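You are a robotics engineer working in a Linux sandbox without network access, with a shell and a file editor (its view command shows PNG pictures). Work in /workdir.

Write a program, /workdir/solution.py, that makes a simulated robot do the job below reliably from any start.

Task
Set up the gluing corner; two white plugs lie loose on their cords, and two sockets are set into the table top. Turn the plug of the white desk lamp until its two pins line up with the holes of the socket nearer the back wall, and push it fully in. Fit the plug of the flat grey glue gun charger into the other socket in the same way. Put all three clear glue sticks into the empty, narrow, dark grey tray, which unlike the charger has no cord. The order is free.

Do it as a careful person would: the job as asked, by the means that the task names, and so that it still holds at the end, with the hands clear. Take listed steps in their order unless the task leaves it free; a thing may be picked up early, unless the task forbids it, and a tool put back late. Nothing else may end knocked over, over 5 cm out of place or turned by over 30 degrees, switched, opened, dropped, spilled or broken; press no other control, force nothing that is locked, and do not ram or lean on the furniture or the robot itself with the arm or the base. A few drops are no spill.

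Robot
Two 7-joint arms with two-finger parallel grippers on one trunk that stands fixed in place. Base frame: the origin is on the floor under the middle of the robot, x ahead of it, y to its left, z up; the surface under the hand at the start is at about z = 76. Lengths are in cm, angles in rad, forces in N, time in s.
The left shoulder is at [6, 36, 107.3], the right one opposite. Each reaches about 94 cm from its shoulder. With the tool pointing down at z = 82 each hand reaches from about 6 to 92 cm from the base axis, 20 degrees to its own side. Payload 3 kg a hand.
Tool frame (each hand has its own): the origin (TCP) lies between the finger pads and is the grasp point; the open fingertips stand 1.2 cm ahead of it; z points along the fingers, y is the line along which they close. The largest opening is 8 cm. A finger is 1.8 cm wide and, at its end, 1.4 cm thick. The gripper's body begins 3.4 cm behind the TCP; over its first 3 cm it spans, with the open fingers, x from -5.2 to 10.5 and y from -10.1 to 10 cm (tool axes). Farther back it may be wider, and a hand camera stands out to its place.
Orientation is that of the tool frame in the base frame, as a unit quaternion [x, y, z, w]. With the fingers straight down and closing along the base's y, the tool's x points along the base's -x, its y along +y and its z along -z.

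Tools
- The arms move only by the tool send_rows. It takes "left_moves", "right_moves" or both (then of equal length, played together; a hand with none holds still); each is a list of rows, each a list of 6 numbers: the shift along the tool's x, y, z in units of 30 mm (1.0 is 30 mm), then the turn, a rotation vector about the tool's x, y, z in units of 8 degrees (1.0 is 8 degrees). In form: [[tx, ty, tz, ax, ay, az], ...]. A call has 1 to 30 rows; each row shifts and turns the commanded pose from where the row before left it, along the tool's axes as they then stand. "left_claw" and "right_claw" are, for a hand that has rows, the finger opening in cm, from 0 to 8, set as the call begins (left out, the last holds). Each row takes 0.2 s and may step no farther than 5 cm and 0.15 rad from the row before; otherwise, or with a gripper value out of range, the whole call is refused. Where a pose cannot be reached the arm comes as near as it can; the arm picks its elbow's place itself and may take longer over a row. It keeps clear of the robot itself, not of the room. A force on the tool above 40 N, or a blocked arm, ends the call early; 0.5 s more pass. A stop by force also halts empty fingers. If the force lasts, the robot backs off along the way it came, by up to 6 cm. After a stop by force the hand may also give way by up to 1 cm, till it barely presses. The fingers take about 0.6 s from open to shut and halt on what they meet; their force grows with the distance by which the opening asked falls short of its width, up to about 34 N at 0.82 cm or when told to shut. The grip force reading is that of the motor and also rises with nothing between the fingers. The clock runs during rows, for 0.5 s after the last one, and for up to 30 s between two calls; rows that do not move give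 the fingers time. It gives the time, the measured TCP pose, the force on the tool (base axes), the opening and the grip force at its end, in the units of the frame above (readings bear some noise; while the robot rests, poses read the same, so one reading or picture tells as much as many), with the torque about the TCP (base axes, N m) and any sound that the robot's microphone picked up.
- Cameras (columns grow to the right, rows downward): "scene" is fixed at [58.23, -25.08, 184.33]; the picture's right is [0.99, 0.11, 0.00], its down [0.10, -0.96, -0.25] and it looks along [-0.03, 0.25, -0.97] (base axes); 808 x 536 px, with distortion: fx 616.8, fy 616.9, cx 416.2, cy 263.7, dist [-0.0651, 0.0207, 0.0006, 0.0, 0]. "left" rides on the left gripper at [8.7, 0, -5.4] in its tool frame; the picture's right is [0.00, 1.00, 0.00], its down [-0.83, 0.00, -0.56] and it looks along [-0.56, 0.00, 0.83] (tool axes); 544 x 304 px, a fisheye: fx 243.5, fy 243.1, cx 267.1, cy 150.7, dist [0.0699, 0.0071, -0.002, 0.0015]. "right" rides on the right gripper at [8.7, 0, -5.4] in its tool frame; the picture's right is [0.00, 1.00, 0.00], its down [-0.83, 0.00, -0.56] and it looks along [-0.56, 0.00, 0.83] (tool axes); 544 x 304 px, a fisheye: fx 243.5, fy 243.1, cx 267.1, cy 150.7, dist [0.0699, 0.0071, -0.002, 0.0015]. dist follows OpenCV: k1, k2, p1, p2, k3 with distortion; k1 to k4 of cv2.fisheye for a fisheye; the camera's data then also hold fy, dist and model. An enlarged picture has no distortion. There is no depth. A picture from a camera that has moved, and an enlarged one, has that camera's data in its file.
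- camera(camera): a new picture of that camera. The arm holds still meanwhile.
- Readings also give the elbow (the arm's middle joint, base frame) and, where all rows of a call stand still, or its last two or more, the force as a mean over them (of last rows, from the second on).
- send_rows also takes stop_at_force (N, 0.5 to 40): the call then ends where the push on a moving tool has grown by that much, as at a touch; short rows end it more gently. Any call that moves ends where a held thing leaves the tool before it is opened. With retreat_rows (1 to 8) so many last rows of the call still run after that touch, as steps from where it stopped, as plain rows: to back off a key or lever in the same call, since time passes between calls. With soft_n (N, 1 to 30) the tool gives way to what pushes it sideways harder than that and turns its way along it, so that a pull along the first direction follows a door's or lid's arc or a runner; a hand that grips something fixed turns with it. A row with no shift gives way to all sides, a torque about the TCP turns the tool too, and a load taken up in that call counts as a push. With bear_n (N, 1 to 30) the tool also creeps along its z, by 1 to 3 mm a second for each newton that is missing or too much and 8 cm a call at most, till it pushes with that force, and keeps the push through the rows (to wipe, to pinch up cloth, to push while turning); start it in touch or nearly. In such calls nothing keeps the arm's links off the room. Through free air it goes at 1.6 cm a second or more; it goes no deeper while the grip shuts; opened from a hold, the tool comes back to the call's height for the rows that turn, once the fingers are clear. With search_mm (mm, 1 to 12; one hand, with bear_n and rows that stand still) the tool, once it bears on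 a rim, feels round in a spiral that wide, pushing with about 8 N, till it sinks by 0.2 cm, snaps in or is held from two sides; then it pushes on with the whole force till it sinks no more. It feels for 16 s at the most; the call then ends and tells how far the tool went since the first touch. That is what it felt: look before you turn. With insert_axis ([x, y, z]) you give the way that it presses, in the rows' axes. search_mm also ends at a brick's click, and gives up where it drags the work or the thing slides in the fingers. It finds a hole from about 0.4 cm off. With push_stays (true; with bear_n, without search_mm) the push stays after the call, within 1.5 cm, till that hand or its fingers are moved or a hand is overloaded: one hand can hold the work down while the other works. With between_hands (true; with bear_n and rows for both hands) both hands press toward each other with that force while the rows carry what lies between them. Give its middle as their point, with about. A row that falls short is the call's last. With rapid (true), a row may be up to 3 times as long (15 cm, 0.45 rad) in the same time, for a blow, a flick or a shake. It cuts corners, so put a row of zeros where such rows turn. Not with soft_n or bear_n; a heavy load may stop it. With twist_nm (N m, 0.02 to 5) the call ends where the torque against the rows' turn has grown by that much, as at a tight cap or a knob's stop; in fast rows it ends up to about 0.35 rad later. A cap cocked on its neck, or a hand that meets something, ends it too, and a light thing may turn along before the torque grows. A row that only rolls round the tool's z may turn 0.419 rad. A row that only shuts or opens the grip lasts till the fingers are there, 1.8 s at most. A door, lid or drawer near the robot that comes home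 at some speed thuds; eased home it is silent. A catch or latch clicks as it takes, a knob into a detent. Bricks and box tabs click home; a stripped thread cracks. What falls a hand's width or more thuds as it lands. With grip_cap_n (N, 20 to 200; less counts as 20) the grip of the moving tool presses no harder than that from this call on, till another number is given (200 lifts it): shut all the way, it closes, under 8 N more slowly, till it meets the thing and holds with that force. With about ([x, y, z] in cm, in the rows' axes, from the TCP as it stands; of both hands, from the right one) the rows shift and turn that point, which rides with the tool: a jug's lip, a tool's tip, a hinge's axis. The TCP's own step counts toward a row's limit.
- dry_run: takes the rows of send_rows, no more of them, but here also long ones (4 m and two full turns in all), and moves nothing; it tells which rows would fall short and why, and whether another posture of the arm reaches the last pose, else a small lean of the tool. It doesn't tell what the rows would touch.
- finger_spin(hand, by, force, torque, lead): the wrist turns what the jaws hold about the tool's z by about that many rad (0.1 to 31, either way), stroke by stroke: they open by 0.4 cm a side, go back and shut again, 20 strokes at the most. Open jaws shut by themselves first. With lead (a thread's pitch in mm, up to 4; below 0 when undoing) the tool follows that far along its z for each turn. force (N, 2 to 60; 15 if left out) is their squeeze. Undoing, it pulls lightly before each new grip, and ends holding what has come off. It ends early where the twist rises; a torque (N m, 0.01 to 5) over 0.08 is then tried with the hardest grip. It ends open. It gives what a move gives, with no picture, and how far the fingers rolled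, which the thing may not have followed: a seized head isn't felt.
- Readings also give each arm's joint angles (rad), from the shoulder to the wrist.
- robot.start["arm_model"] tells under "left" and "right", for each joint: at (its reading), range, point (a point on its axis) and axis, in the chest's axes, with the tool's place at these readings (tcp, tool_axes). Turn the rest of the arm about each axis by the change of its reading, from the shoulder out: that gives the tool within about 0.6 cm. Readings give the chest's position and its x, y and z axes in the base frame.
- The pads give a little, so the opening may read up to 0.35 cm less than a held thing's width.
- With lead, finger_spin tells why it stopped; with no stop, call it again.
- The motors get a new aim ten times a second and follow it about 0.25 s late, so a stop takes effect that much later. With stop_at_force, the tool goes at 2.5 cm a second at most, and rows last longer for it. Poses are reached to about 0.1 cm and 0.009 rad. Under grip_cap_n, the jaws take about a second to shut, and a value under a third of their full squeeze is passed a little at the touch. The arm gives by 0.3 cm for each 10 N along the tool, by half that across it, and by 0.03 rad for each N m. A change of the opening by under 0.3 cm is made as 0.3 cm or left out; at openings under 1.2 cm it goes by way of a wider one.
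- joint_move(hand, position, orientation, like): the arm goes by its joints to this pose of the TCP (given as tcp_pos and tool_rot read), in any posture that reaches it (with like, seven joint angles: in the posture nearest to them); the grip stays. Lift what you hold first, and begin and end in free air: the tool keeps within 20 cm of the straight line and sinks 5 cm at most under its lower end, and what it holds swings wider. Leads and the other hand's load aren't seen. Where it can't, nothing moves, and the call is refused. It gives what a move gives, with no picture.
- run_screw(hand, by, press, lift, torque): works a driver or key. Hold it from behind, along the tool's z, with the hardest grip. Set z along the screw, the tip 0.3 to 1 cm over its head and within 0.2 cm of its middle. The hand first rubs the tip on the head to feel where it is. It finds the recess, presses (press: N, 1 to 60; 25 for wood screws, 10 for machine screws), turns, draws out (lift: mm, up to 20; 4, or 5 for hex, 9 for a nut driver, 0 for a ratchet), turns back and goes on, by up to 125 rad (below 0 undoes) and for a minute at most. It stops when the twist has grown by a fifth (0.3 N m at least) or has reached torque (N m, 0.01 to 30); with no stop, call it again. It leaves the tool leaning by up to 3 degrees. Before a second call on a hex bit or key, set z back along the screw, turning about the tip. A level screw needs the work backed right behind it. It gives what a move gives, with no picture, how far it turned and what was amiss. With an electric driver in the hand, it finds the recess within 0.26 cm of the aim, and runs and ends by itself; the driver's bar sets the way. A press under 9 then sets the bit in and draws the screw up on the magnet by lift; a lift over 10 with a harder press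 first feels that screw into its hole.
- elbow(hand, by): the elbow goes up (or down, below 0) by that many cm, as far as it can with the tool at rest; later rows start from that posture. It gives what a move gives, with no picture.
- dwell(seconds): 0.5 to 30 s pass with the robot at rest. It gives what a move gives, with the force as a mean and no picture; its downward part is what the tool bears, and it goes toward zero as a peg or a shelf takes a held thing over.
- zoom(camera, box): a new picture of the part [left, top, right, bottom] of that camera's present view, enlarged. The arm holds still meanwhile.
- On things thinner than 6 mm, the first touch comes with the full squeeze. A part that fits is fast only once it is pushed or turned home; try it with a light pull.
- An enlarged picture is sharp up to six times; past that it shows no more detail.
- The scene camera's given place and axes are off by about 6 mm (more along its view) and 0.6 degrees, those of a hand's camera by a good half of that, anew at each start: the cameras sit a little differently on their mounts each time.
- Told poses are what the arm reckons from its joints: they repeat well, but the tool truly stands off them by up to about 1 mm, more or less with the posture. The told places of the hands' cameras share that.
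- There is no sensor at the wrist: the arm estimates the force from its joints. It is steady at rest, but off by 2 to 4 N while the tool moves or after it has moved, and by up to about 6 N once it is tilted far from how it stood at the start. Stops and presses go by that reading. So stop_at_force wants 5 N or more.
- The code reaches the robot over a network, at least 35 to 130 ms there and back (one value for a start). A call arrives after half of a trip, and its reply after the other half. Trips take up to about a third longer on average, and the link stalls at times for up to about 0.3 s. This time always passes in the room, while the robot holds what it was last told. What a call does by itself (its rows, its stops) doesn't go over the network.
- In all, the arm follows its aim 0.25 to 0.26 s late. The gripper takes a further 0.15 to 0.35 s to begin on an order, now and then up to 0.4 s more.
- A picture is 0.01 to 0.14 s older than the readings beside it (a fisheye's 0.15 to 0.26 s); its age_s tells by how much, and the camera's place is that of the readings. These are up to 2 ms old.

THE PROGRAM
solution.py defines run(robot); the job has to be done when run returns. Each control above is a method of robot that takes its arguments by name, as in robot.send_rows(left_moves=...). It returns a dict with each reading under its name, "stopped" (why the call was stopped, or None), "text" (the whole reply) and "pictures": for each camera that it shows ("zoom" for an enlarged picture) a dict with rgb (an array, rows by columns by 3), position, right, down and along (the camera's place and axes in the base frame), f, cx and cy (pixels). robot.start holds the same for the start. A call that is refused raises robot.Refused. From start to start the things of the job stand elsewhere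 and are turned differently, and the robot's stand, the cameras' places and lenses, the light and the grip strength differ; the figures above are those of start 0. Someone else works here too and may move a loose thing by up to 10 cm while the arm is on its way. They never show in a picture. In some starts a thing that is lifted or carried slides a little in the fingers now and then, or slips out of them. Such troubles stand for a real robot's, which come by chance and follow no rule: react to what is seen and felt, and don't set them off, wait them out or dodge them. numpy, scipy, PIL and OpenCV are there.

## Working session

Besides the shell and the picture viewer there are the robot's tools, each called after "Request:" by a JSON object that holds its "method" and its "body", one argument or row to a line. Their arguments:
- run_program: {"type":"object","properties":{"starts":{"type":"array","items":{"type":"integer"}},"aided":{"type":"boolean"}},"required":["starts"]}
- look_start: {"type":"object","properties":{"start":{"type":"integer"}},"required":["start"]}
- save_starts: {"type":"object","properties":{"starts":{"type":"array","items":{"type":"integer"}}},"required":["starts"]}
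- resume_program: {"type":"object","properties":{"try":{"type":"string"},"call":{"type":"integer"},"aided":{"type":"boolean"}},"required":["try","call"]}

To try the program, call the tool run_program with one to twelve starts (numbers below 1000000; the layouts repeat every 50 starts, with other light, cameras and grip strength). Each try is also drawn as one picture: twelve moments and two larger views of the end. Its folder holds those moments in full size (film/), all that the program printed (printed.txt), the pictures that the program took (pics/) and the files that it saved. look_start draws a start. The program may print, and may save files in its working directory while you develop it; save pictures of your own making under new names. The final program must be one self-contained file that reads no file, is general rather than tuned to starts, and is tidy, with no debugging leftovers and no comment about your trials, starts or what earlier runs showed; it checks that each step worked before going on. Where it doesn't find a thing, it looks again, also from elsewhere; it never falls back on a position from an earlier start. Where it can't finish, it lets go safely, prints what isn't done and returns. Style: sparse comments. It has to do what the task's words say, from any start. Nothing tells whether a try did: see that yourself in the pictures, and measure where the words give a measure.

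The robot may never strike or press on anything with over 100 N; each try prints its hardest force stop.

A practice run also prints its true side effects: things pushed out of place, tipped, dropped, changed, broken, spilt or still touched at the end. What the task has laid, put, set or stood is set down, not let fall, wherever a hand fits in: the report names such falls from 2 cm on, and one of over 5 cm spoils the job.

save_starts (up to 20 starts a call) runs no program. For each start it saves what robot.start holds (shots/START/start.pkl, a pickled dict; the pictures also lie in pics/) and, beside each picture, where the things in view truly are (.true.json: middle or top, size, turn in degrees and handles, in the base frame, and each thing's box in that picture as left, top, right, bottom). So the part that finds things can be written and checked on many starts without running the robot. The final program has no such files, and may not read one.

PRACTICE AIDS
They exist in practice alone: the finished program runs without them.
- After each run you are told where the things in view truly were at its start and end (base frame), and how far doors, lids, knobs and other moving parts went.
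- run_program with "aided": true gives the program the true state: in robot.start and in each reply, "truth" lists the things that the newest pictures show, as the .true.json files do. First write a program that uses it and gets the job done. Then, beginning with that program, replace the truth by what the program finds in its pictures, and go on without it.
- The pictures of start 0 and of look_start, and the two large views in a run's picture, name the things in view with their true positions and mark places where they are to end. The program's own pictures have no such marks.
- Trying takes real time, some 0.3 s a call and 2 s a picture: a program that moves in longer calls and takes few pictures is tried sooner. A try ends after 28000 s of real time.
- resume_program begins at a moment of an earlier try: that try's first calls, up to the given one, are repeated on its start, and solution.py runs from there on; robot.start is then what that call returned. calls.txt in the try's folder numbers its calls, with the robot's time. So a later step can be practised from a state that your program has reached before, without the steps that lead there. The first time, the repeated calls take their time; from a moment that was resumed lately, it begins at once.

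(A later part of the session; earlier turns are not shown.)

Request:
{"method": "run_program", "body": {
  "starts": [0,13,8,24,5,29],
  "aided": true
}}

```text
start 0: the program ran to its end; ended at 269 s after 172 calls; force stops 0; side effects: none; picture: runs/015_start0/film.png
truly, at the start (base frame, cm): glue gun charger plug middle [63.4, -22.7, 78.1], turned 162.0 degrees; socket middle [74.4, -19.5, 75.8], turned -92.0 degrees; craft lamp plug middle [73.6, 0.9, 77.8], turned -162.0 degrees; socket middle [93.9, -20.0, 75.8], turned -92.0 degrees; hot glue stick middle [43.5, 25.6, 76.3], turned -43.0 degrees; glue stick tray top [37.3, -0.1, 76.2], turned -163.0 degrees; hot glue stick middle [50.6, 6.0, 76.3], turned 138.0 degrees; hot glue stick middle [32.9, 17.2, 76.3], turned 34.0 degrees; silicone glue mat middle [59.2, 23.5, 76.1], turned -89.0 degrees; glue gun charger cord middle [65.2, -13.7, 77.2]; glue gun charger middle [61.9, -1.2, 77.0], turned -92.0 degrees; glue gun trigger middle [39.1, 47.1, 83.6], slid to -0.0 (shut 0.0, open 0.8); cordless glue gun middle [39.1, 45.2, 82.4], turned -92.0 degrees; glue stick tray middle [37.3, -0.1, 76.9], turned -163.0 degrees; lamp arm middle [86.4, 26.9, 117.2], turned to -60.0 degrees (shut -60.0, open 60.0); plain butterfly candle holder middle [88.6, 25.1, 81.4], turned -100.0 degrees
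truly, at the end (base frame, cm): glue gun charger plug middle [74.4, -19.5, 77.2], turned -92.0 degrees; socket middle [74.4, -19.5, 75.8], turned -92.0 degrees; craft lamp plug middle [93.9, -20.0, 77.3], turned -91.0 degrees; socket middle [93.9, -20.0, 75.8], turned -92.0 degrees; hot glue stick middle [36.8, 1.6, 76.6], turned 16.0 degrees; glue stick tray top [37.3, 0.2, 76.2], turned -164.0 degrees; hot glue stick middle [36.5, 2.4, 76.6], turned -164.0 degrees; hot glue stick middle [37.3, -0.1, 76.6], turned 15.0 degrees; glue gun switch middle [39.2, 49.0, 89.1], slid to 0.0 (shut 0.0, open 0.7); glue gun trigger middle [39.1, 47.1, 83.6], slid to -0.0 (shut 0.0, open 0.8); cordless glue gun middle [39.1, 45.2, 82.4], turned -92.0 degrees; three-stone rhinestone strip middle [54.1, 63.3, 76.1], turned -145.0 degrees; jewelled butterfly candle holder middle [61.3, 58.2, 77.8], turned 152.0 degrees; polishing cloth middle [71.1, -55.6, 88.3], its own corners [[58.6, -42.2, 88.3], [57.6, -67.1, 88.3], [82.8, -68.4, 88.3], [83.8, -43.5, 88.4]], 100% lying open; four-stone rhinestone strip middle [57.2, 64.0, 76.1], turned 104.0 degrees; four-stone rhinestone strip middle [56.7, 66.0, 76.1], turned 104.0 degrees
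truly, parts that move: glue gun trigger slides from 0 (shut) to 8 (open) mm: -0 at the start, -0 to -0 on the way, -0 at the end; lamp arm turns from -60 (shut) to 60 (open) degrees: -60 at the start, -60 to -60 on the way, -60 at the end; lamp key slides from 0 (shut) to 2 (open) mm: -0 at the start, -0 to -0 on the way, -0 at the end; glue gun switch slides from 0 (shut) to 7 (open) mm: 0 at the start, 0 to 0 on the way, 0 at the end
Setback (lamp): the plug is not squarely in the fingers

start 13: the program ran to its end; ended at 320 s after 197 calls; force stops 0; side effects: none; picture: runs/015_start13/film.png
truly, at the start (base frame, cm): glue gun charger plug middle [48.8, -25.4, 78.1], turned 39.0 degrees; socket middle [73.3, -28.3, 75.8], turned -95.0 degrees; craft lamp plug middle [79.1, -14.6, 78.1], turned 114.0 degrees; socket middle [92.7, -30.1, 75.8], turned -95.0 degrees; hot glue stick middle [28.2, 9.6, 76.3], turned -121.0 degrees; glue stick tray top [46.7, -2.3, 76.2], turned 23.0 degrees; hot glue stick middle [42.2, -17.6, 76.3], turned 115.0 degrees; hot glue stick middle [28.4, -7.5, 76.3], turned -93.0 degrees; glue stick tray middle [46.7, -2.3, 76.9], turned 23.0 degrees; silicone glue mat middle [60.9, 15.6, 76.1], turned -93.0 degrees; glue gun charger middle [62.0, -9.2, 77.0], turned -95.0 degrees; glue gun charger cord middle [56.9, -23.3, 77.6]; polishing cloth middle [67.6, -64.1, 88.3], its own corners [[56.1, -49.9, 88.3], [53.4, -74.7, 88.3], [78.4, -77.7, 88.3], [81.1, -52.9, 88.4]], 100% lying open; cordless glue gun middle [42.3, 38.6, 82.4], turned -95.0 degrees
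truly, at the end (base frame, cm): glue gun charger plug middle [73.3, -28.3, 77.2], turned -95.0 degrees; socket middle [73.3, -28.3, 75.8], turned -95.0 degrees; craft lamp plug middle [92.7, -30.1, 77.2], turned 85.0 degrees; socket middle [92.7, -30.1, 75.8], turned -95.0 degrees; hot glue stick middle [46.9, -2.8, 76.6], turned -158.0 degrees; glue stick tray top [46.7, -2.3, 76.2], turned 23.0 degrees; hot glue stick middle [47.6, -3.7, 76.6], turned -158.0 degrees; hot glue stick middle [46.7, -1.8, 76.5], turned -158.0 degrees; cordless glue gun middle [42.3, 38.6, 82.4], turned -95.0 degrees; jewelled butterfly candle holder middle [65.4, 50.0, 77.8], turned 149.0 degrees; large rhinestone sheet middle [64.9, 59.8, 76.0], turned -78.0 degrees; tweezers middle [61.8, 68.1, 76.5], turned 2.0 degrees; tweezers leg middle [61.2, 68.5, 76.4], turned to -0.0 degrees (shut 0.0, open 4.0); polishing cloth middle [67.6, -64.1, 88.3], its own corners [[56.1, -49.9, 88.3], [53.4, -74.7, 88.3], [78.4, -77.7, 88.3], [81.1, -52.9, 88.4]], 100% lying open; wax gem picker middle [63.4, 71.5, 76.3], turned -9.0 degrees
truly, parts that move: lamp key slides from 0 (shut) to 2 (open) mm: -0 at the start, -0 to -0 on the way, -0 at the end; tweezers leg turns from 0 (shut) to 4 (open) degrees: -0 at the start, -0 to -0 on the way, -0 at the end; glue gun switch slides from 0 (shut) to 7 (open) mm: 0 at the start, 0 to 0 on the way, 0 at the end; glue gun trigger slides from 0 (shut) to 8 (open) mm: -0 at the start, -0 to -0 on the way, -0 at the end
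Setback (sticks): the glue stick is not where it was

start 8: the program crashed; ended at 816 s after 1036 calls; force stops 0; side effects: none; picture: runs/015_start8/film.png
truly, at the start (base frame, cm): glue gun charger plug middle [69.8, -36.8, 78.1], turned 133.0 degrees; socket middle [73.4, -32.0, 75.8], turned -130.0 degrees; craft lamp plug middle [95.3, -40.3, 78.1], turned -136.0 degrees; socket middle [88.3, -44.5, 75.8], turned -130.0 degrees; hot glue stick middle [63.5, 26.9, 76.3], turned -8.0 degrees; glue stick tray top [61.8, 7.3, 76.2], turned -53.0 degrees; hot glue stick middle [66.0, -5.4, 76.3], turned -51.0 degrees; hot glue stick middle [48.2, 19.0, 76.3], turned 51.0 degrees; glue stick tray middle [61.8, 7.3, 76.9], turned -53.0 degrees; polishing cloth middle [48.3, -58.1, 88.3], its own corners [[46.9, -39.9, 88.3], [30.6, -58.7, 88.3], [49.4, -75.5, 88.3], [65.8, -56.6, 88.4]], 100% lying open; glue gun charger cord middle [76.3, -30.4, 78.1]; spray paint button middle [72.4, -61.1, 104.4], slid to -0.0 (shut 0.0, open 0.2); silver spray paint middle [72.4, -61.1, 95.8], turned -130.0 degrees; spray bottle middle [62.6, -71.2, 101.5], turned -130.0 degrees
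truly, at the end (base frame, cm): glue gun charger plug middle [69.8, -36.8, 78.1], turned 133.0 degrees; socket middle [73.4, -32.0, 75.8], turned -130.0 degrees; craft lamp plug middle [95.3, -40.3, 78.1], turned -136.0 degrees; socket middle [88.3, -44.5, 75.8], turned -130.0 degrees; hot glue stick middle [62.1, 7.5, 76.6], turned -53.0 degrees; glue stick tray top [61.9, 7.3, 76.2], turned -52.0 degrees; hot glue stick middle [60.5, 6.1, 76.6], turned -52.0 degrees; hot glue stick middle [60.8, 6.9, 76.6], turned 128.0 degrees; polishing cloth middle [48.3, -58.1, 88.3], its own corners [[46.9, -39.9, 88.3], [30.6, -58.7, 88.3], [49.4, -75.5, 88.3], [65.8, -56.6, 88.4]], 100% lying open; glue stick tray middle [61.9, 7.3, 76.9], turned -52.0 degrees; spray bottle middle [62.6, -71.2, 101.5], turned -130.0 degrees; spray paint button middle [72.4, -61.1, 104.4], slid to -0.0 (shut 0.0, open 0.2); silver spray paint middle [72.4, -61.1, 95.8], turned -130.0 degrees; silicone glue mat middle [88.3, 11.1, 76.1], turned -128.0 degrees; thread spool middle [50.9, -85.5, 98.6], turned 30.0 degrees; top craft chest drawer middle [37.7, -73.8, 74.9], slid to 0.0 (shut 0.0, open 34.3)
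truly, parts that move: spray paint button slides from 0 (shut) to 2 (open) mm: -0 at the start, -0 to -0 on the way, -0 at the end; lamp key slides from 0 (shut) to 2 (open) mm: -0 at the start, -0 to -0 on the way, -0 at the end; top craft chest drawer slides from 0 (shut) to 343 (open) mm: 0 at the start, 0 to 0 on the way, 0 at the end; glue gun trigger slides from 0 (shut) to 8 (open) mm: -0 at the start, -0 to -0 on the way, -0 at the end; glue gun switch slides from 0 (shut) to 7 (open) mm: 0 at the start, 0 to 0 on the way, 0 at the end
k()
    ~~~~~~~~~~~~~~~^^
  File "solution.py", line 2055, in work
    self.survey()
    ~~~~~~~~~~~^^
  File "solution.py", line 1689, in survey
    self.park(arm)
    ~~~~~~~~~^^^^^
  File "solution.py", line 1639, in park
    arm.follow(paths[best])
    ~~~~~~~~~~^^^^^^^^^^^^^
  File "solution.py", line 1065, in follow
    return len(rest) == 1 or self.follow(rest, claw, pace, **options)
                             ~~~~~~~~~~~^^^^^^^^^^^^^^^^^^^^^^^^^^^^^
  File "solution.py", line 1065, in follow
    return len(rest) == 1 or self.follow(rest, claw, pace, **options)
                             ~~~~~~~~~~~^^^^^^^^^^^^^^^^^^^^^^^^^^^^^
  File "solution.py", line 1065, in follow
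    return len(rest) == 1 or self.follow(rest, claw, pace, **options)
                             ~~~~~~~~~~~^^^^^^^^^^^^^^^^^^^^^^^^^^^^^
  [Previous line repeated 980 more times]
  File "solution.py", line 1058, in follow
    reply = self.send(rows, claw, **options)
  File "solution.py", line 1043, in send
    return self.rig.call("send_rows", **options)
           ~~~~~~~~~~~~~^^^^^^^^^^^^^^^^^^^^^^^^
  File "solution.py", line 915, in call
    reply = getattr(self.robot, name)(**arguments)
    ~~~~~~~~~^^^^^^^^^^^^^^^^^^^^^^^^^^^^^^^^^^^^^^^^^^^^^^^^^^^^^^^^^^^^^^^^^^^^^^^^^^^^^^^^^^^^
    for chunk in iterable:
                 ^^^^^^^^
    yield from _iterencode_dict(o, _current_indent_level)
    yield from chunks
    yield from chunks
    yield from chunks
    yield buf + _floatstr(value)
                ~~~~~~~~~^^^^^^^
RecursionError: maximum recursion depth exceeded

start 24: the program ran to its end; ended at 438 s after 298 calls; force stops 2, the hardest at 54 N; side effects: none; picture: runs/015_start24/film.png
truly, at the start (base frame, cm): glue gun charger plug middle [64.5, -22.2, 78.1], turned 12.0 degrees; socket middle [68.1, -34.1, 75.8], turned -130.0 degrees; craft lamp plug middle [80.7, -17.7, 78.1], turned -81.0 degrees; socket middle [83.1, -46.5, 75.8], turned -130.0 degrees; hot glue stick middle [57.7, 30.9, 76.3], turned 121.0 degrees; glue stick tray top [64.8, 21.3, 76.2], turned 68.0 degrees; hot glue stick middle [37.2, -1.4, 76.3], turned 163.0 degrees; hot glue stick middle [66.1, 11.1, 76.3], turned 48.0 degrees; glue stick tray middle [64.8, 21.3, 76.9], turned 68.0 degrees; silicone glue mat middle [82.6, 9.1, 76.1], turned -127.0 degrees; glue gun charger cord middle [65.2, -24.3, 77.5]; glue gun charger middle [69.5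, -11.9, 77.0], turned -130.0 degrees; glue gun switch middle [82.6, 41.6, 89.1], slid to 0.0 (shut 0.0, open 0.7); glue gun trigger middle [81.4, 40.1, 83.6], slid to -0.0 (shut 0.0, open 0.8); cordless glue gun middle [80.2, 38.7, 82.4], turned -130.0 degrees; polishing cloth middle [43.2, -60.5, 88.3], its own corners [[41.7, -42.2, 88.3], [25.5, -61.2, 88.3], [44.5, -77.8, 88.3], [60.7, -58.8, 88.4]], 100% lying open
truly, at the end (base frame, cm): glue gun charger plug middle [68.1, -34.1, 77.2], turned -130.0 degrees; socket middle [68.1, -34.1, 75.8], turned -130.0 degrees; craft lamp plug middle [78.1, -42.2, 77.6], turned 23.0 degrees; socket middle [83.1, -46.5, 75.8], turned -130.0 degrees; hot glue stick middle [66.0, 20.8, 76.6], turned 68.0 degrees; glue stick tray top [64.1, 21.6, 76.2], turned 68.0 degrees; hot glue stick middle [63.5, 21.4, 76.6], turned -112.0 degrees; hot glue stick middle [62.1, 22.6, 76.6], turned 68.0 degrees; polishing cloth middle [43.2, -60.5, 88.3], its own corners [[41.7, -42.2, 88.3], [25.5, -61.2, 88.3], [44.5, -77.8, 88.3], [60.7, -58.8, 88.4]], 100% lying open; glue gun charger cord middle [63.1, -28.0, 77.3]; spray paint button middle [67.3, -63.3, 104.4], slid to -0.0 (shut 0.0, open 0.2); silver spray paint middle [67.3, -63.3, 95.8], turned -130.0 degrees; spray bottle trigger middle [59.9, -70.6, 110.5], turned to -0.0 degrees (shut 0.0, open 20.0); glue gun charger middle [62.3, -16.5, 77.0], turned -117.0 degrees; spray bottle middle [57.6, -73.4, 101.5], turned -130.0 degrees
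truly, parts that move: glue gun switch slides from 0 (shut) to 7 (open) mm: 0 at the start, 0 to 0 on the way, 0 at the end; glue gun trigger slides from 0 (shut) to 8 (open) mm: -0 at the start, -0 to -0 on the way, -0 at the end; spray paint button slides from 0 (shut) to 2 (open) mm: -0 at the start, -0 to -0 on the way, -0 at the end; spray bottle trigger turns from 0 (shut) to 20 (open) degrees: -0 at the start, -0 to -0 on the way, -0 at the end; top craft chest drawer slides from 0 (shut) to 343 (open) mm: 0 at the start, 0 to 0 on the way, 0 at the end; third left findings cabinet drawer slides from 0 (shut) to 125 (open) mm: 0 at the start, 0 to 0 on the way, 0 at the end; lamp key slides from 0 (shut) to 2 (open) mm: -0 at the start, -0 to -0 on the way, -0 at the end; lamp arm turns from -60 (shut) to 60 (open) degrees: -60 at the start, -60 to -60 on the way, -60 at the end
Setback (lamp): the plug does not go fully in
Setback (lamp): the plug does not go fully in
Setback (lamp): the pins do not find the holes
Not done: the lamp's plug is not in its socket

start 5: the program ran to its end; ended at 362 s after 194 calls; force stops 0; side effects: none; picture: runs/015_start5/film.png
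truly, at the start (base frame, cm): glue gun charger plug middle [67.6, 2.5, 78.1], turned 169.0 degrees; socket middle [74.8, -16.9, 75.8], turned -87.0 degrees; craft lamp plug middle [85.9, -12.4, 78.0], turned -101.0 degrees; socket middle [94.2, -15.9, 75.8], turned -87.0 degrees; hot glue stick middle [42.0, 3.2, 76.3], turned 132.0 degrees; glue stick tray top [29.6, 19.0, 76.2], turned 108.0 degrees; hot glue stick middle [27.6, -10.4, 76.3], turned -132.0 degrees; hot glue stick middle [41.2, 20.8, 76.3], turned -51.0 degrees; silicone glue mat middle [56.1, 24.7, 76.1], turned -84.0 degrees; lamp arm middle [83.0, 30.3, 117.2], turned to -60.0 degrees (shut -60.0, open 60.0); plain butterfly candle holder middle [85.3, 28.7, 81.4], turned -95.0 degrees; short candle glass middle [79.2, 47.9, 79.2], turned -87.0 degrees; glue gun charger cord middle [73.3, 3.8, 77.1]; cordless glue gun middle [34.3, 44.8, 82.4], turned -87.0 degrees; glue stick tray middle [29.6, 19.0, 76.9], turned 108.0 degrees; lamp key middle [85.1, 8.7, 78.0], slid to -0.0 (shut 0.0, open 0.2)
truly, at the end (base frame, cm): glue gun charger plug middle [74.8, -16.9, 77.2], turned 93.0 degrees; socket middle [74.8, -16.9, 75.8], turned -87.0 degrees; craft lamp plug middle [86.4, -15.7, 78.1], turned -105.0 degrees; socket middle [94.2, -15.9, 75.8], turned -87.0 degrees; hot glue stick middle [28.8, 18.8, 76.6], turned 108.0 degrees; glue stick tray top [29.5, 18.9, 76.2], turned 108.0 degrees; hot glue stick middle [28.0, 18.7, 76.6], turned -72.0 degrees; hot glue stick middle [30.3, 19.3, 76.6], turned -72.0 degrees; cordless glue gun middle [34.3, 44.8, 82.4], turned -87.0 degrees; jewelled butterfly candle holder middle [55.5, 59.4, 77.8], turned 157.0 degrees; three-stone rhinestone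 strip middle [47.8, 64.0, 76.1], turned -141.0 degrees; four-stone rhinestone strip middle [50.9, 64.9, 76.1], turned 109.0 degrees; four-stone rhinestone strip middle [51.4, 65.2, 76.1], turned 107.0 degrees; four-stone rhinestone strip middle [51.9, 65.4, 76.1], turned 106.0 degrees; four-stone rhinestone strip middle [50.2, 66.9, 76.1], turned 109.0 degrees; four-stone rhinestone strip middle [52.4, 65.7, 76.1], turned 108.0 degrees
truly, parts that move: lamp arm turns from -60 (shut) to 60 (open) degrees: -60 at the start, -60 to -60 on the way, -60 at the end; lamp key slides from 0 (shut) to 2 (open) mm: -0 at the start, -0 to -0 on the way, -0 at the end; spray paint button slides from 0 (shut) to 2 (open) mm: -0 at the start, -0 to -0 on the way, -0 at the end
Setback (lamp): the thing cannot be carried there in this grasp
Setback (lamp): the thing cannot be carried there in this grasp
Setback (lamp): the plug is not where it was
Not done: the lamp's plug is not in its socket

start 29: the program ran to its end; ended at 404 s after 261 calls; force stops 5, the hardest at 48 N; side effects: none; picture: runs/015_start29/film.png
truly, at the start (base frame, cm): glue gun charger plug middle [79.2, -16.1, 78.1], turned -77.0 degrees; socket middle [76.4, -22.5, 75.8], turned -88.0 degrees; craft lamp plug middle [88.3, -10.4, 78.1], turned -13.0 degrees; socket middle [95.9, -21.9, 75.8], turned -88.0 degrees; hot glue stick middle [35.4, 21.3, 76.3], turned -103.0 degrees; glue stick tray top [43.5, -4.9, 76.2], turned 172.0 degrees; hot glue stick middle [29.5, -24.5, 76.3], turned 66.0 degrees; hot glue stick middle [34.1, 7.3, 76.3], turned -21.0 degrees; lamp arm middle [85.8, 24.5, 117.2], turned to -60.0 degrees (shut -60.0, open 60.0); silicone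 glue mat middle [58.8, 19.6, 76.1], turned -86.0 degrees; glue gun charger middle [62.9, -4.9, 77.0], turned -88.0 degrees; glue gun charger cord middle [70.2, -14.7, 77.2]; polishing cloth middle [75.2, -58.7, 88.3], its own corners [[62.0, -46.0, 88.3], [62.3, -70.9, 88.3], [87.6, -70.8, 88.3], [87.2, -45.9, 88.4]], 100% lying open; glue stick tray middle [43.5, -4.9, 76.9], turned 172.0 degrees; plain butterfly candle holder middle [88.0, 22.9, 81.4], turned -96.0 degrees; lamp key middle [87.3, 2.9, 78.0], slid to -0.0 (shut 0.0, open 0.2)
truly, at the end (base frame, cm): glue gun charger plug middle [76.4, -22.5, 77.2], turned -88.0 degrees; socket middle [76.4, -22.5, 75.8], turned -88.0 degrees; craft lamp plug middle [95.9, -21.9, 77.3], turned -88.0 degrees; socket middle [95.9, -21.9, 75.8], turned -88.0 degrees; hot glue stick middle [43.5, -4.7, 76.6], turned 171.0 degrees; glue stick tray top [43.5, -5.4, 76.2], turned 172.0 degrees; hot glue stick middle [42.9, -7.6, 76.5], turned -8.0 degrees; hot glue stick middle [42.9, -6.6, 76.6], turned -8.0 degrees; glue gun trigger middle [37.4, 42.0, 83.6], slid to -0.0 (shut 0.0, open 0.8); cordless glue gun middle [37.5, 40.2, 82.4], turned -88.0 degrees; three-stone rhinestone strip middle [51.4, 59.0, 76.1], turned -142.0 degrees; jewelled butterfly candle holder middle [59.0, 54.4, 77.8], turned 156.0 degrees; four-stone rhinestone strip middle [53.9, 61.9, 76.1], turned 108.0 degrees; four-stone rhinestone strip middle [54.4, 62.2, 76.1], turned 109.0 degrees; three-stone rhinestone strip middle [53.3, 63.7, 76.1], turned 114.0 degrees; four-stone rhinestone strip middle [54.9, 62.4, 76.1], turned 107.0 degrees
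truly, parts that move: lamp arm turns from -60 (shut) to 60 (open) degrees: -60 at the start, -60 to -60 on the way, -60 at the end; lamp key slides from 0 (shut) to 2 (open) mm: -0 at the start, -0 to -0 on the way, -0 at the end; spray paint button slides from 0 (shut) to 2 (open) mm: -0 at the start, -0 to -0 on the way, -0 at the end; glue gun trigger slides from 0 (shut) to 8 (open) mm: -0 at the start, -0 to -0 on the way, -0 at the end; glue gun switch slides from 0 (shut) to 7 (open) mm: 0 at the start, 0 to 0 on the way, 0 at the end
Setback (lamp): the thing cannot be carried there in this grasp
Setback (charger): the plug does not go fully in
Setback (lamp): the thing cannot be carried there in this grasp
```

```bash
cd /workdir; cat > dev/lg.sh <<'EOF'
#!/bin/bash
# lg.sh RUN [from-pattern]: the plug part of a log
f=$(ls -d /workdir/runs/$1*| head -1)/log.txt
sed -n "/STEP ${2:-\(lamp\|charger\)}/,\$p" $f | grep -v "\] push \|\] boxes\|\] sticks\|\] windings\|TRUTH socket" | sed 's/      TRUTH craft/ T/; s/      TRUTH glue gun/ T/; s/stopped: stopped in//; s/(right hand): the force on the tool//' | cut -c1-${3:-150}
EOF
chmod +x dev/lg.sh; dev/lg.sh 015_start0 | head -70; grep -n "out of reach" runs/015_start8/log.txt | head -5; sed -n 55,75p runs/015_start8/log.txt | cut -c1-220
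```

```text
[69 91s] STEP lamp
[69 91s] plan right 8.27 grasp [-0.00 -0.60 0.55] -10.00 skew 11.00 goal [-6.18 -0.00 2.04] turn 70.47
[69 91s] travel right [72.96 2.52 85.46] 0.60
[71 109s] plug seen [0.06 -0.16 0.17] 0.43 38.69
[71 109s]  T lamp plug err [-0.11 0.15 0.05] z 77.80 yaw err 0.24 tilt 38.69 true 36
[71 109s] plan right 7.64 grasp [-0.00 -0.60 0.55] -10.00 skew 11.00 goal [-6.18 -0.00 2.04] turn 70.44
[75 115s] held [0.42 0.04 0.97] was [0.63 0.04 0.38] [-1.72 -6.29 2.78] 0.44
[75 115s]  T lamp plug err [-0.13 0.32 -0.63] z 77.80 yaw err 1.02 tilt 32.34 true 37
[76 117s]     row 2 (right hand): the held thing left the tool; the commanded pose is now the measured one
[76 117s] SETBACK the plug is not squarely in the fingers
[88 124s] plugs (((-31.00 -4.00) 1.10 -43.20 0.60 21.50 17.00) ((-21.00 21.00) 0.95 2.50 -12.50 21.50 19.50) ((4.00 -6.00) 0.69 -19.00 -105.00 21.50 4
[88 124s]  T lamp plug err [-0.20 0.24 0.08] z 77.80 yaw err -0.36 tilt 39.91 true 36
[88 124s]  T charger plug err [-0.38 -0.07 0.11] z 78.10 yaw err 0.38 tilt 2.19 true 1
[88 124s] STEP charger
[88 124s] plan right 1.10 grasp [0.00 0.00 0.70] 18.00 skew 0.00 goal [-19.50 0.00 1.22] turn 106.31
[88 124s] travel right [63.04 -22.79 86.83] 0.32
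[90 140s] plug seen [0.32 0.14 -0.03] 0.57 9.03
[90 140s]  T charger plug err [-0.01 0.20 0.08] z 78.10 yaw err 0.44 tilt 9.03 true 1
[90 140s] plan right 0.90 grasp [0.00 0.00 0.70] 25.00 skew 0.00 goal [-19.50 0.00 1.22] turn 106.25
[94 146s] held [-0.43 0.06 0.70] was [-0.29 0.05 0.59] [-0.35 10.66 0.10] 0.47
[94 146s]  T charger plug err [-0.02 0.13 -0.17] z 78.20 yaw err 0.20 tilt 1.72 true 1
[96 148s] held [-0.49 0.03 0.72] was [-0.43 0.06 0.70] [0.64 0.45 -0.03] 0.51
[96 148s]  T charger plug err [0.04 0.19 -0.19] z 80.70 yaw err 0.56 tilt 2.26 true 1
[96 148s] carry cost 0.34 0.24 turn 106.17
[96 148s] winding -42.51 seat drag 0
[98 154s] socket seen [-0.20 -0.06 0.00] -0.33 0.75
[99 154s] held [-0.48 0.02 0.70] was [-0.49 0.03 0.72] [-0.76 0.42 0.29] 0.48
[99 154s]  T charger plug err [-0.19 -0.07 -0.14] z 82.40 yaw err -0.05 tilt 0.73 true 3
[101 156s] held [-0.45 0.02 0.70] was [-0.48 0.02 0.70] [-0.15 -0.42 -0.17] 0.42
[101 156s]  T charger plug err [-0.14 0.01 -0.12] z 80.60 yaw err 0.16 tilt 0.53 true 3
[104 160s] touch 0.70 [-0.19 -1.42 4.00]
[110 169s]    text: heard: snap
[113 172s] held [-0.36 0.03 0.70] was [-0.45 0.02 0.70] [0.57 0.34 -0.58] 0.46
[113 172s]  T charger plug err [-0.10 -0.06 -0.12] z 77.20 yaw err 0.10 tilt 0.90 true 1
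[113 172s] end 1.97 [1.40 1.08 4.87] True
[125 182s] plugs (((-20.00 -0.00) 1.00 -29.50 97.40 12.50 17.50) ((-21.00 21.00) 0.95 2.10 -12.50 21.50 19.50) ((4.00 -6.00) 0.68 -19.30 -108.20 21.50
[125 182s]  T lamp plug err [-0.20 0.23 0.10] z 77.80 yaw err -0.02 tilt 40.18 true 36
[125 182s]  T charger plug err [-0.14 -0.02 0.00] z 77.20 yaw err 0.69 tilt 0.00 true 1
[125 182s] STEP lamp
[125 182s] plan right 8.21 grasp [-0.00 -0.60 0.55] -10.00 skew 11.00 goal [-6.18 -0.00 2.04] turn 66.71
[125 182s] travel right [73.15 2.54 85.64] 0.75
[127 199s] plug seen [0.11 -0.11 -0.06] 0.49 38.49
[127 199s]  T lamp plug err [-0.12 0.14 0.02] z 77.80 yaw err -0.15 tilt 38.49 true 36
[127 199s] plan right 7.52 grasp [-0.00 -0.60 0.55] -10.00 skew 0.00 goal [-6.18 -0.00 2.04] turn 66.84
[131 205s] held [0.75 0.03 0.58] was [0.72 -0.02 0.40] [0.21 -0.57 0.10] 0.51
[131 205s]  T lamp plug err [-0.03 0.13 -0.13] z 77.80 yaw err -0.15 tilt 37.92 true 36
[133 207s] held [0.78 0.05 0.55] was [0.75 0.03 0.58] [-0.37 0.56 -0.66] 0.44
[133 207s]  T lamp plug err [-0.07 0.14 -0.06] z 80.20 yaw err 0.12 tilt 38.58 true 36
[133 207s] carry cost 4.66 0.27 turn 66.47
[133 207s] winding -97.98 pivot drag 0
[135 212s] held [0.73 0.02 0.59] was [0.78 0.05 0.55] [-1.15 -0.19 0.13] 0.48
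[135 212s]  T lamp plug err [-0.15 -0.03 -0.11] z 80.30 yaw err 0.11 tilt 29.71 true 28
[139 220s] pivoted [-11.31 1.41 -0.47] [-0.39 0.12 -0.01] lean [20.02 45.00]
[142 222s] held [-0.34 0.00 1.08] was [-0.05 0.01 0.94] [-0.31 8.40 0.98] 0.46
[142 222s]  T lamp plug err [0.08 0.06 -0.28] z 81.40 yaw err -1.23 tilt 9.17 true 2
[142 222s] carry cost 5.93 0.93 turn 1.10
[142 222s] winding -77.65 seat drag 0
[144 224s] socket seen [-0.15 -0.16 0.00] -0.11 0.87
[145 224s] held [-0.23 -0.01 1.00] was [-0.34 0.00 1.08] [0.19 -10.43 -0.42] 0.46
[145 224s]  T lamp plug err [-0.13 -0.01 -0.18] z 82.50 yaw err -1.01 tilt 10.45 true 10
[147 226s] held [-0.24 -0.01 1.04] was [-0.23 -0.01 1.00] [0.02 5.21 0.40] 0.41
[147 226s]  T lamp plug err [0.00 0.01 -0.22] z 80.80 yaw err -1.48 tilt 5.55 true 0
[150 231s]     row 4  changed by as much as was asked; the commanded pose now l
[150 231s] touch 0.33 [4.22 1.29 0.12]
[151 235s]     row 2 (right hand): it sank and bears again, or is held from two sides; the commanded pose is now t
[151 235s]    text: the right tool went since the first touch: [0.13, 0.09, -0.55]
[151 235s] search 0.88 [1.88 0.59 6.76]
[157 244s]    text: heard: snap
[160 247s] held [-0.01 0.03 0.88] was [-0.24 -0.01 1.04] [0.44 0.02 -0.70] 0.54
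[160 247s]  T lamp plug err [-0.03 -0.06 -0.12] z 77.30 yaw err 0.41 tilt 0.53 true 1
43:[54 83s]    text: left hand out of reach, approached as far as the arm can: row 8 (row 8: joint 7 at its end (1 is at the shoulder); short by 0.6 cm and 0.087 rad)
44:[55 85s]    text: left hand out of reach, approached as far as the arm can: row 1 (row 1: joint 7 at its end (1 is at the shoulder); short by 0.6 cm and 0.105 rad)
45:[56 86s]    text: left hand out of reach, approached as far as the arm can: row 1 (row 1: joint 7 at its end (1 is at the shoulder); short by 0.6 cm and 0.105 rad)
46:[57 86s]    text: left hand out of reach, approached as far as the arm can: row 1 (row 1: joint 7 at its end (1 is at the shoulder); short by 0.7 cm and 0.105 rad)
47:[58 87s]    text: left hand out of reach, approached as far as the arm can: row 1 (row 1: joint 7 at its end (1 is at the shoulder); short by 0.7 cm and 0.105 rad)
[66 93s]    text: left hand out of reach, approached as far as the arm can: row 1 (row 1: joint 7 at its end (1 is at the shoulder); short by 0.7 cm and 0.105 rad)
[67 94s]    text: left hand out of reach, approached as far as the arm can: row 1 (row 1: joint 7 at its end (1 is at the shoulder); short by 0.7 cm and 0.105 rad)
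[68 94s]    text: left hand out of reach, approached as far as the arm can: row 1 (row 1: joint 7 at its end (1 is at the shoulder); short by 0.7 cm and 0.105 rad)
[69 95s]    text: left hand out of reach, approached as far as the arm can: row 1 (row 1: joint 7 at its end (1 is at the shoulder); short by 0.7 cm and 0.105 rad)
[70 96s]    text: left hand out of reach, approached as far as the arm can: row 1 (row 1: joint 7 at its end (1 is at the shoulder); short by 0.7 cm and 0.105 rad)
[71 97s]    text: left hand out of reach, approached as far as the arm can: row 1 (row 1: joint 7 at its end (1 is at the shoulder); short by 0.7 cm and 0.105 rad)
[72 97s]    text: left hand out of reach, approached as far as the arm can: row 1 (row 1: joint 7 at its end (1 is at the shoulder); short by 0.7 cm and 0.105 rad)
[73 98s]    text: left hand out of reach, approached as far as the arm can: row 1 (row 1: joint 7 at its end (1 is at the shoulder); short by 0.7 cm and 0.105 rad)
[74 99s]    text: left hand out of reach, approached as far as the arm can: row 1 (row 1: joint 7 at its end (1 is at the shoulder); short by 0.7 cm and 0.105 rad)
[75 100s]    text: left hand out of reach, approached as far as the arm can: row 1 (row 1: joint 7 at its end (1 is at the shoulder); short by 0.7 cm and 0.105 rad)
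[76 100s]    text: left hand out of reach, approached as far as the arm can: row 1 (row 1: joint 7 at its end (1 is at the shoulder); short by 0.7 cm and 0.105 rad)
[77 101s]    text: left hand out of reach, approached as far as the arm can: row 1 (row 1: joint 7 at its end (1 is at the shoulder); short by 0.7 cm and 0.105 rad)
[78 102s]    text: left hand out of reach, approached as far as the arm can: row 1 (row 1: joint 7 at its end (1 is at the shoulder); short by 0.7 cm and 0.105 rad)
[79 103s]    text: left hand out of reach, approached as far as the arm can: row 1 (row 1: joint 7 at its end (1 is at the shoulder); short by 0.7 cm and 0.105 rad)
[80 103s]    text: left hand out of reach, approached as far as the arm can: row 1 (row 1: joint 7 at its end (1 is at the shoulder); short by 0.7 cm and 0.105 rad)
[81 104s]    text: left hand out of reach, approached as far as the arm can: row 1 (row 1: joint 7 at its end (1 is at the shoulder); short by 0.7 cm and 0.105 rad)
[82 105s]    text: left hand out of reach, approached as far as the arm can: row 1 (row 1: joint 7 at its end (1 is at the shoulder); short by 0.7 cm and 0.105 rad)
[83 106s]    text: left hand out of reach, approached as far as the arm can: row 1 (row 1: joint 7 at its end (1 is at the shoulder); short by 0.7 cm and 0.105 rad)
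[84 106s]    text: left hand out of reach, approached as far as the arm can: row 1 (row 1: joint 7 at its end (1 is at the shoulder); short by 0.7 cm and 0.105 rad)
[85 107s]    text: left hand out of reach, approached as far as the arm can: row 1 (row 1: joint 7 at its end (1 is at the shoulder); short by 0.7 cm and 0.105 rad)
[86 108s]    text: left hand out of reach, approached as far as the arm can: row 1 (row 1: joint 7 at its end (1 is at the shoulder); short by 0.7 cm and 0.105 rad)
```

```bash
cd /workdir && dev/lg.sh 015_start24 lamp | head -120
```

```text
[61 86s] STEP lamp
[61 86s] plan right 4.39 grasp [0.00 0.00 0.70] -20.00 skew 0.00 goal [-6.18 -0.00 2.04] turn 132.20
[61 86s] travel right [80.67 -17.52 86.69] 0.38
[63 101s] plug seen [0.17 -0.03 0.02] 0.47 2.55
[63 101s]  T lamp plug err [0.04 0.14 -0.01] z 78.10 yaw err 179.57 tilt 2.55 true 0
[63 101s] plan right 0.38 grasp [0.00 0.00 0.70] -10.00 skew 0.00 goal [0.00 0.00 1.22] turn -47.86
[67 108s] held [0.04 0.06 0.70] was [0.12 0.09 0.70] [-0.77 -0.97 -0.52] 0.39
[67 108s]  T lamp plug err [0.14 0.13 -0.11] z 78.20 yaw err -179.81 tilt 1.73 true 0
[69 109s] held [0.10 0.04 0.75] was [0.04 0.06 0.70] [0.24 -0.99 0.72] 0.44
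[69 109s]  T lamp plug err [0.20 0.07 -0.11] z 80.60 yaw err 179.34 tilt 0.81 true 1
[69 109s] carry cost 0.15 0.11 turn -47.59
[69 109s] winding 101.62 seat drag 0.19
[71 113s] socket seen [-0.13 -0.13 0.00] -0.36 0.69
[72 113s] held [0.08 0.05 0.73] was [0.10 0.04 0.75] [0.02 0.68 -0.19] 0.41
[72 113s]  T lamp plug err [0.22 -0.08 -0.08] z 82.40 yaw err 179.76 tilt 0.42 true 1
[74 115s] held [0.09 0.07 0.80] was [0.08 0.05 0.73] [-1.06 1.29 -1.16] 0.42
[74 115s]  T lamp plug err [0.14 -0.02 -0.16] z 80.70 yaw err -178.97 tilt 1.73 true 2
[78 120s]     row 4  changed by as much as was asked; the commanded pose now l
[78 120s] touch -0.37 [-2.24 0.46 1.22]
[79 129s]     row 2 (right hand): it sank and bears again, or is held from two sides; the commanded pose is now t
[79 129s]    text: the right tool went since the first touch: [0.05, -0.13, -0.95]
[79 129s] search 0.61 [-2.26 1.77 5.40]
[93 146s] held [0.13 0.05 0.72] was [0.09 0.07 0.80] [1.14 4.72 1.46] 0.42
[93 146s]  T lamp plug err [0.08 -0.02 -0.11] z 78.30 yaw err 179.89 tilt 4.04 true 3
[93 146s] end 0.87 [-1.42 -0.52 5.49] False
[95 150s] press lean -10.00
[95 150s] travel right [83.51 -46.75 84.67] 0.02
[97 152s]  T lamp plug err [0.10 0.06 1.05] z 78.30
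[100 156s]     row 6  changed by as much as was asked; the commanded pose now l
[100 156s] press touch [0.02 -0.02 0.92] [0.16 0.26 -1.71]
[113 174s] pressed [0.03 -0.14 0.66] False
[115 176s]  T lamp plug err [0.00 0.16 1.55] z 77.80
[115 176s] SETBACK the plug does not go fully in
[123 179s] plugs (((-30.00 7.00) 0.98 -38.10 -4.70 7.50 17.50) ((-0.00 0.00) 0.87 -7.20 -52.90 17.00 14.50) ((-3.00 3.00) 0.79 -13.80 -86.20 20.50 12.
[123 179s]  T lamp plug err [0.14 0.52 1.35] z 77.80 yaw err 1.90 tilt 13.53 true 0
[123 179s]  T charger plug err [0.37 0.04 0.16] z 78.10 yaw err 1.70 tilt 13.31 true 1
[123 179s] STEP charger
[123 179s] plan right 2.15 grasp [0.00 0.00 0.70] 10.00 skew 0.00 goal [-19.50 -0.00 1.22] turn 217.01
[123 179s] travel right [64.62 -21.96 86.85] 0.27
[125 193s] plug seen [-0.06 -0.28 -0.16] 0.62 5.37
[125 193s]  T charger plug err [0.12 -0.05 -0.02] z 78.10 yaw err 0.92 tilt 5.37 true 1
[125 193s] plan right 1.89 grasp [0.00 0.00 0.70] 0.00 skew 0.00 goal [-19.50 -0.00 1.22] turn 217.79
[129 199s] held [-0.06 0.02 0.67] was [0.01 0.06 0.65] [0.82 -5.23 0.81] 0.55
[129 199s]  T charger plug err [0.09 -0.22 -0.14] z 78.20 yaw err -0.82 tilt 0.86 true 1
[131 201s] held [-0.03 0.02 0.63] was [-0.06 0.02 0.67] [-1.18 0.58 -0.27] 0.49
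[131 201s]  T charger plug err [0.06 -0.19 -0.06] z 80.60 yaw err -0.66 tilt 0.74 true 1
[131 201s] carry cost 1.45 0.37 turn 218.36
[131 201s] winding -43.31 seat drag 0
[134 213s] socket seen [-0.18 -0.25 0.00] -0.31 0.82
[135 213s] held [-0.08 0.05 0.67] was [-0.03 0.02 0.63] [-0.05 0.16 0.99] 0.53
[135 213s]  T charger plug err [-0.18 0.13 -0.08] z 82.30 yaw err -0.25 tilt 0.45 true 1
[137 215s] held [-0.09 0.05 0.65] was [-0.08 0.05 0.67] [0.47 0.53 -0.22] 0.55
[137 215s]  T charger plug err [-0.18 0.15 -0.09] z 80.60 yaw err -0.27 tilt 0.57 true 2
[141 219s] touch 0.74 [-1.46 -0.62 4.69]
[147 228s]    text: heard: snap
[151 232s] held [0.03 0.01 0.60] was [-0.09 0.05 0.65] [0.54 0.78 -0.60] 0.55
[151 232s]  T charger plug err [-0.16 0.11 -0.09] z 77.20 yaw err -0.16 tilt 1.06 true 1
[151 232s] end 1.94 [2.46 0.42 2.43] True
[160 240s] plugs (((-19.00 -0.00) 1.00 -41.60 94.20 20.00 18.00) ((-0.00 0.00) 0.88 -7.20 -46.40 17.00 18.00) ((-3.00 3.00) 0.79 -14.30 -85.30 21.50 1
[160 240s]  T lamp plug err [0.14 0.53 1.38] z 77.80 yaw err 2.06 tilt 13.98 true 0
[160 240s]  T charger plug err [-0.14 -0.01 0.00] z 77.20 yaw err 0.71 tilt 0.00 true 1
[160 240s] STEP lamp
[160 240s] plan right 5.34 grasp [0.00 0.00 0.70] 0.00 skew 0.00 goal [-5.46 -0.00 2.34] turn 177.65
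[160 240s] travel right [83.23 -45.65 87.77] 1.15
[162 254s] plug seen [0.07 -0.74 -1.33] 0.48 5.09
[162 254s]  T lamp plug err [0.17 0.06 0.03] z 77.80 yaw err -0.82 tilt 5.09 true 0
[162 254s] plan right 4.32 grasp [0.00 0.00 0.70] -10.00 skew 0.00 goal [-6.18 -0.00 2.04] turn 180.54
[166 260s] held [0.06 -0.02 0.66] was [-0.02 0.05 0.63] [0.75 -5.25 -0.47] 0.45
[166 260s]  T lamp plug err [0.12 -0.10 -0.00] z 77.80 yaw err 0.59 tilt 0.81 true 2
[168 261s] held [0.02 0.01 0.67] was [0.06 -0.02 0.66] [0.33 0.81 -0.06] 0.40
[168 261s]  T lamp plug err [0.19 -0.08 -0.04] z 80.40 yaw err 0.27 tilt 0.88 true 3
[168 261s] carry cost 3.90 0.28 turn 180.22
[168 261s] winding 59.07 pivot drag 0
[171 272s] held [-0.01 0.02 0.71] was [0.02 0.01 0.67] [-0.14 -0.08 0.21] 0.41
[171 272s]  T lamp plug err [-0.13 0.08 -0.17] z 80.30 yaw err 0.34 tilt 29.44 true 28
[175 278s] pivoted [-14.47 6.50 1.13] [-0.39 0.41 -0.12] lean [24.58 30.00]
[178 280s] held [-0.34 0.05 0.56] was [-0.41 0.02 0.59] [-0.40 6.88 -0.97] 0.42
[178 280s]  T lamp plug err [-0.00 0.00 -0.10] z 81.40 yaw err 0.29 tilt 8.10 true 4
[178 280s] carry cost 1.45 1.55 turn -0.76
[178 280s] winding 82.48 seat drag 0
[180 281s] socket seen [-0.25 -0.31 0.00] -0.24 0.58
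[181 281s] held [-0.38 -0.07 0.36] was [-0.34 0.05 0.56] [-0.08 7.84 0.94] 0.42
[181 281s]  T lamp plug err [0.10 -0.09 0.04] z 82.30 yaw err -0.22 tilt 7.90 true 4
[183 284s] held [-0.49 0.06 0.63] was [-0.38 -0.07 0.36] [-0.00 -8.05 -1.10] 0.45
[183 284s]  T lamp plug err [-0.10 0.11 -0.18] z 80.60 yaw err 0.97 tilt 7.93 true 12
[188 289s] touch 0.73 [-1.49 -0.51 4.28]
[202 307s] held [-0.40 0.02 0.46] was [-0.49 0.06 0.63] [0.61 4.98 0.47] 0.47
[202 307s]  T lamp plug err [-0.06 -0.02 -0.11] z 77.80 yaw err 0.48 tilt 5.97 true 2
[202 307s] end 1.37 [1.81 0.42 2.67] False
[204 310s] press lean -30.00
[204 310s] travel right [83.04 -46.58 84.79] 0.77
[206 312s]  T lamp plug err [-0.02 -0.01 1.55] z 77.80
[209 316s]     row 6  changed by as much as was asked; the commanded pose now l
[209 316s] press touch [0.10 -0.03 0.68] [-2.27 0.26 0.86]
[214 323s]     row 3  passed its limit at 47 N (the readings are from after the
[219 329s]     row 2  passed its limit at 54 N (the readings are from after the
[226 339s] pressed [0.29 -0.06 0.74] False
[228 340s]  T lamp plug err [-0.02 -0.01 1.45] z 77.90
[228 340s] SETBACK the plug does not go fully in
[235 346s] plugs (((-19.00 -0.00) 1.00 -39.50 94.00 20.50 18.00) ((-0.00 0.00) 0.98 -3.40 -96.20 20.00 19.00) ((-5.00 30.00) 0.63 -20.60 -107.00 21.50
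[235 346s]  T lamp plug err [0.18 0.51 1.24] z 77.90 yaw err -0.81 tilt 16.72 true 2
[235 346s]  T charger plug err [-0.14 -0.01 0.00] z 77.20 yaw err 0.71 tilt 0.00 true 1
[235 346s] STEP lamp
[235 346s] plan right 1.50 grasp [0.00 0.00 0.70] 32.00 skew 0.00 goal [0.00 0.00 1.22] turn 1.52
[235 346s] travel right [83.09 -45.59 87.70] 0.81
[237 362s] plug seen [-0.35 -0.63 -1.07] 0.44 40.72
[237 362s]  T lamp plug err [0.28 -0.23 0.35] z 77.90 yaw err 179.73 tilt 40.72 true 2
[237 362s] plan right 1.99 grasp [0.00 0.00 0.70] -10.00 skew 0.00 goal [0.00 0.00 1.22] turn -179.02
[241 368s] held [-0.58 -0.03 1.11] was [0.06 -0.05 0.66] [1.29 -19.30 0.10] 0.47
[241 368s]  T lamp plug err [-0.18 0.13 -0.42] z 77.80 yaw err -179.89 tilt 21.44 true 2
[243 369s] held [-0.59 0.02 1.23] was [-0.58 -0.03 1.11] [-0.39 1.29 -0.21] 0.47
[243 369s]  T lamp plug err [-0.22 0.12 -0.45] z 80.20 yaw err 180.00 tilt 22.49 true 2
[243 369s] carry cost 2.93 0.06 turn 0.94
[243 369s] winding -118.38 pivot drag 0
[245 371s] held [-0.63 -0.02 1.21] was [-0.59 0.02 1.23] [-0.09 -0.63 -0.07] 0.48
[245 371s]  T lamp plug err [-0.28 0.22 -0.49] z 80.80 yaw err 179.59 tilt 13.75 true 6
[249 377s] pivoted [-12.13 4.44 1.15] [-0.24 0.29 0.10] lean [23.03 30.00]
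[252 379s] held [-1.06 -0.04 1.35] was [-1.01 -0.01 0.92] [-0.69 9.16 0.39] 0.43
[252 379s]  T lamp plug err [-0.07 0.22 -0.64] z 81.60 yaw err 179.04 tilt 9.99 true 14
[252 379s] carry cost 2.97 0.06 turn 0.64
```

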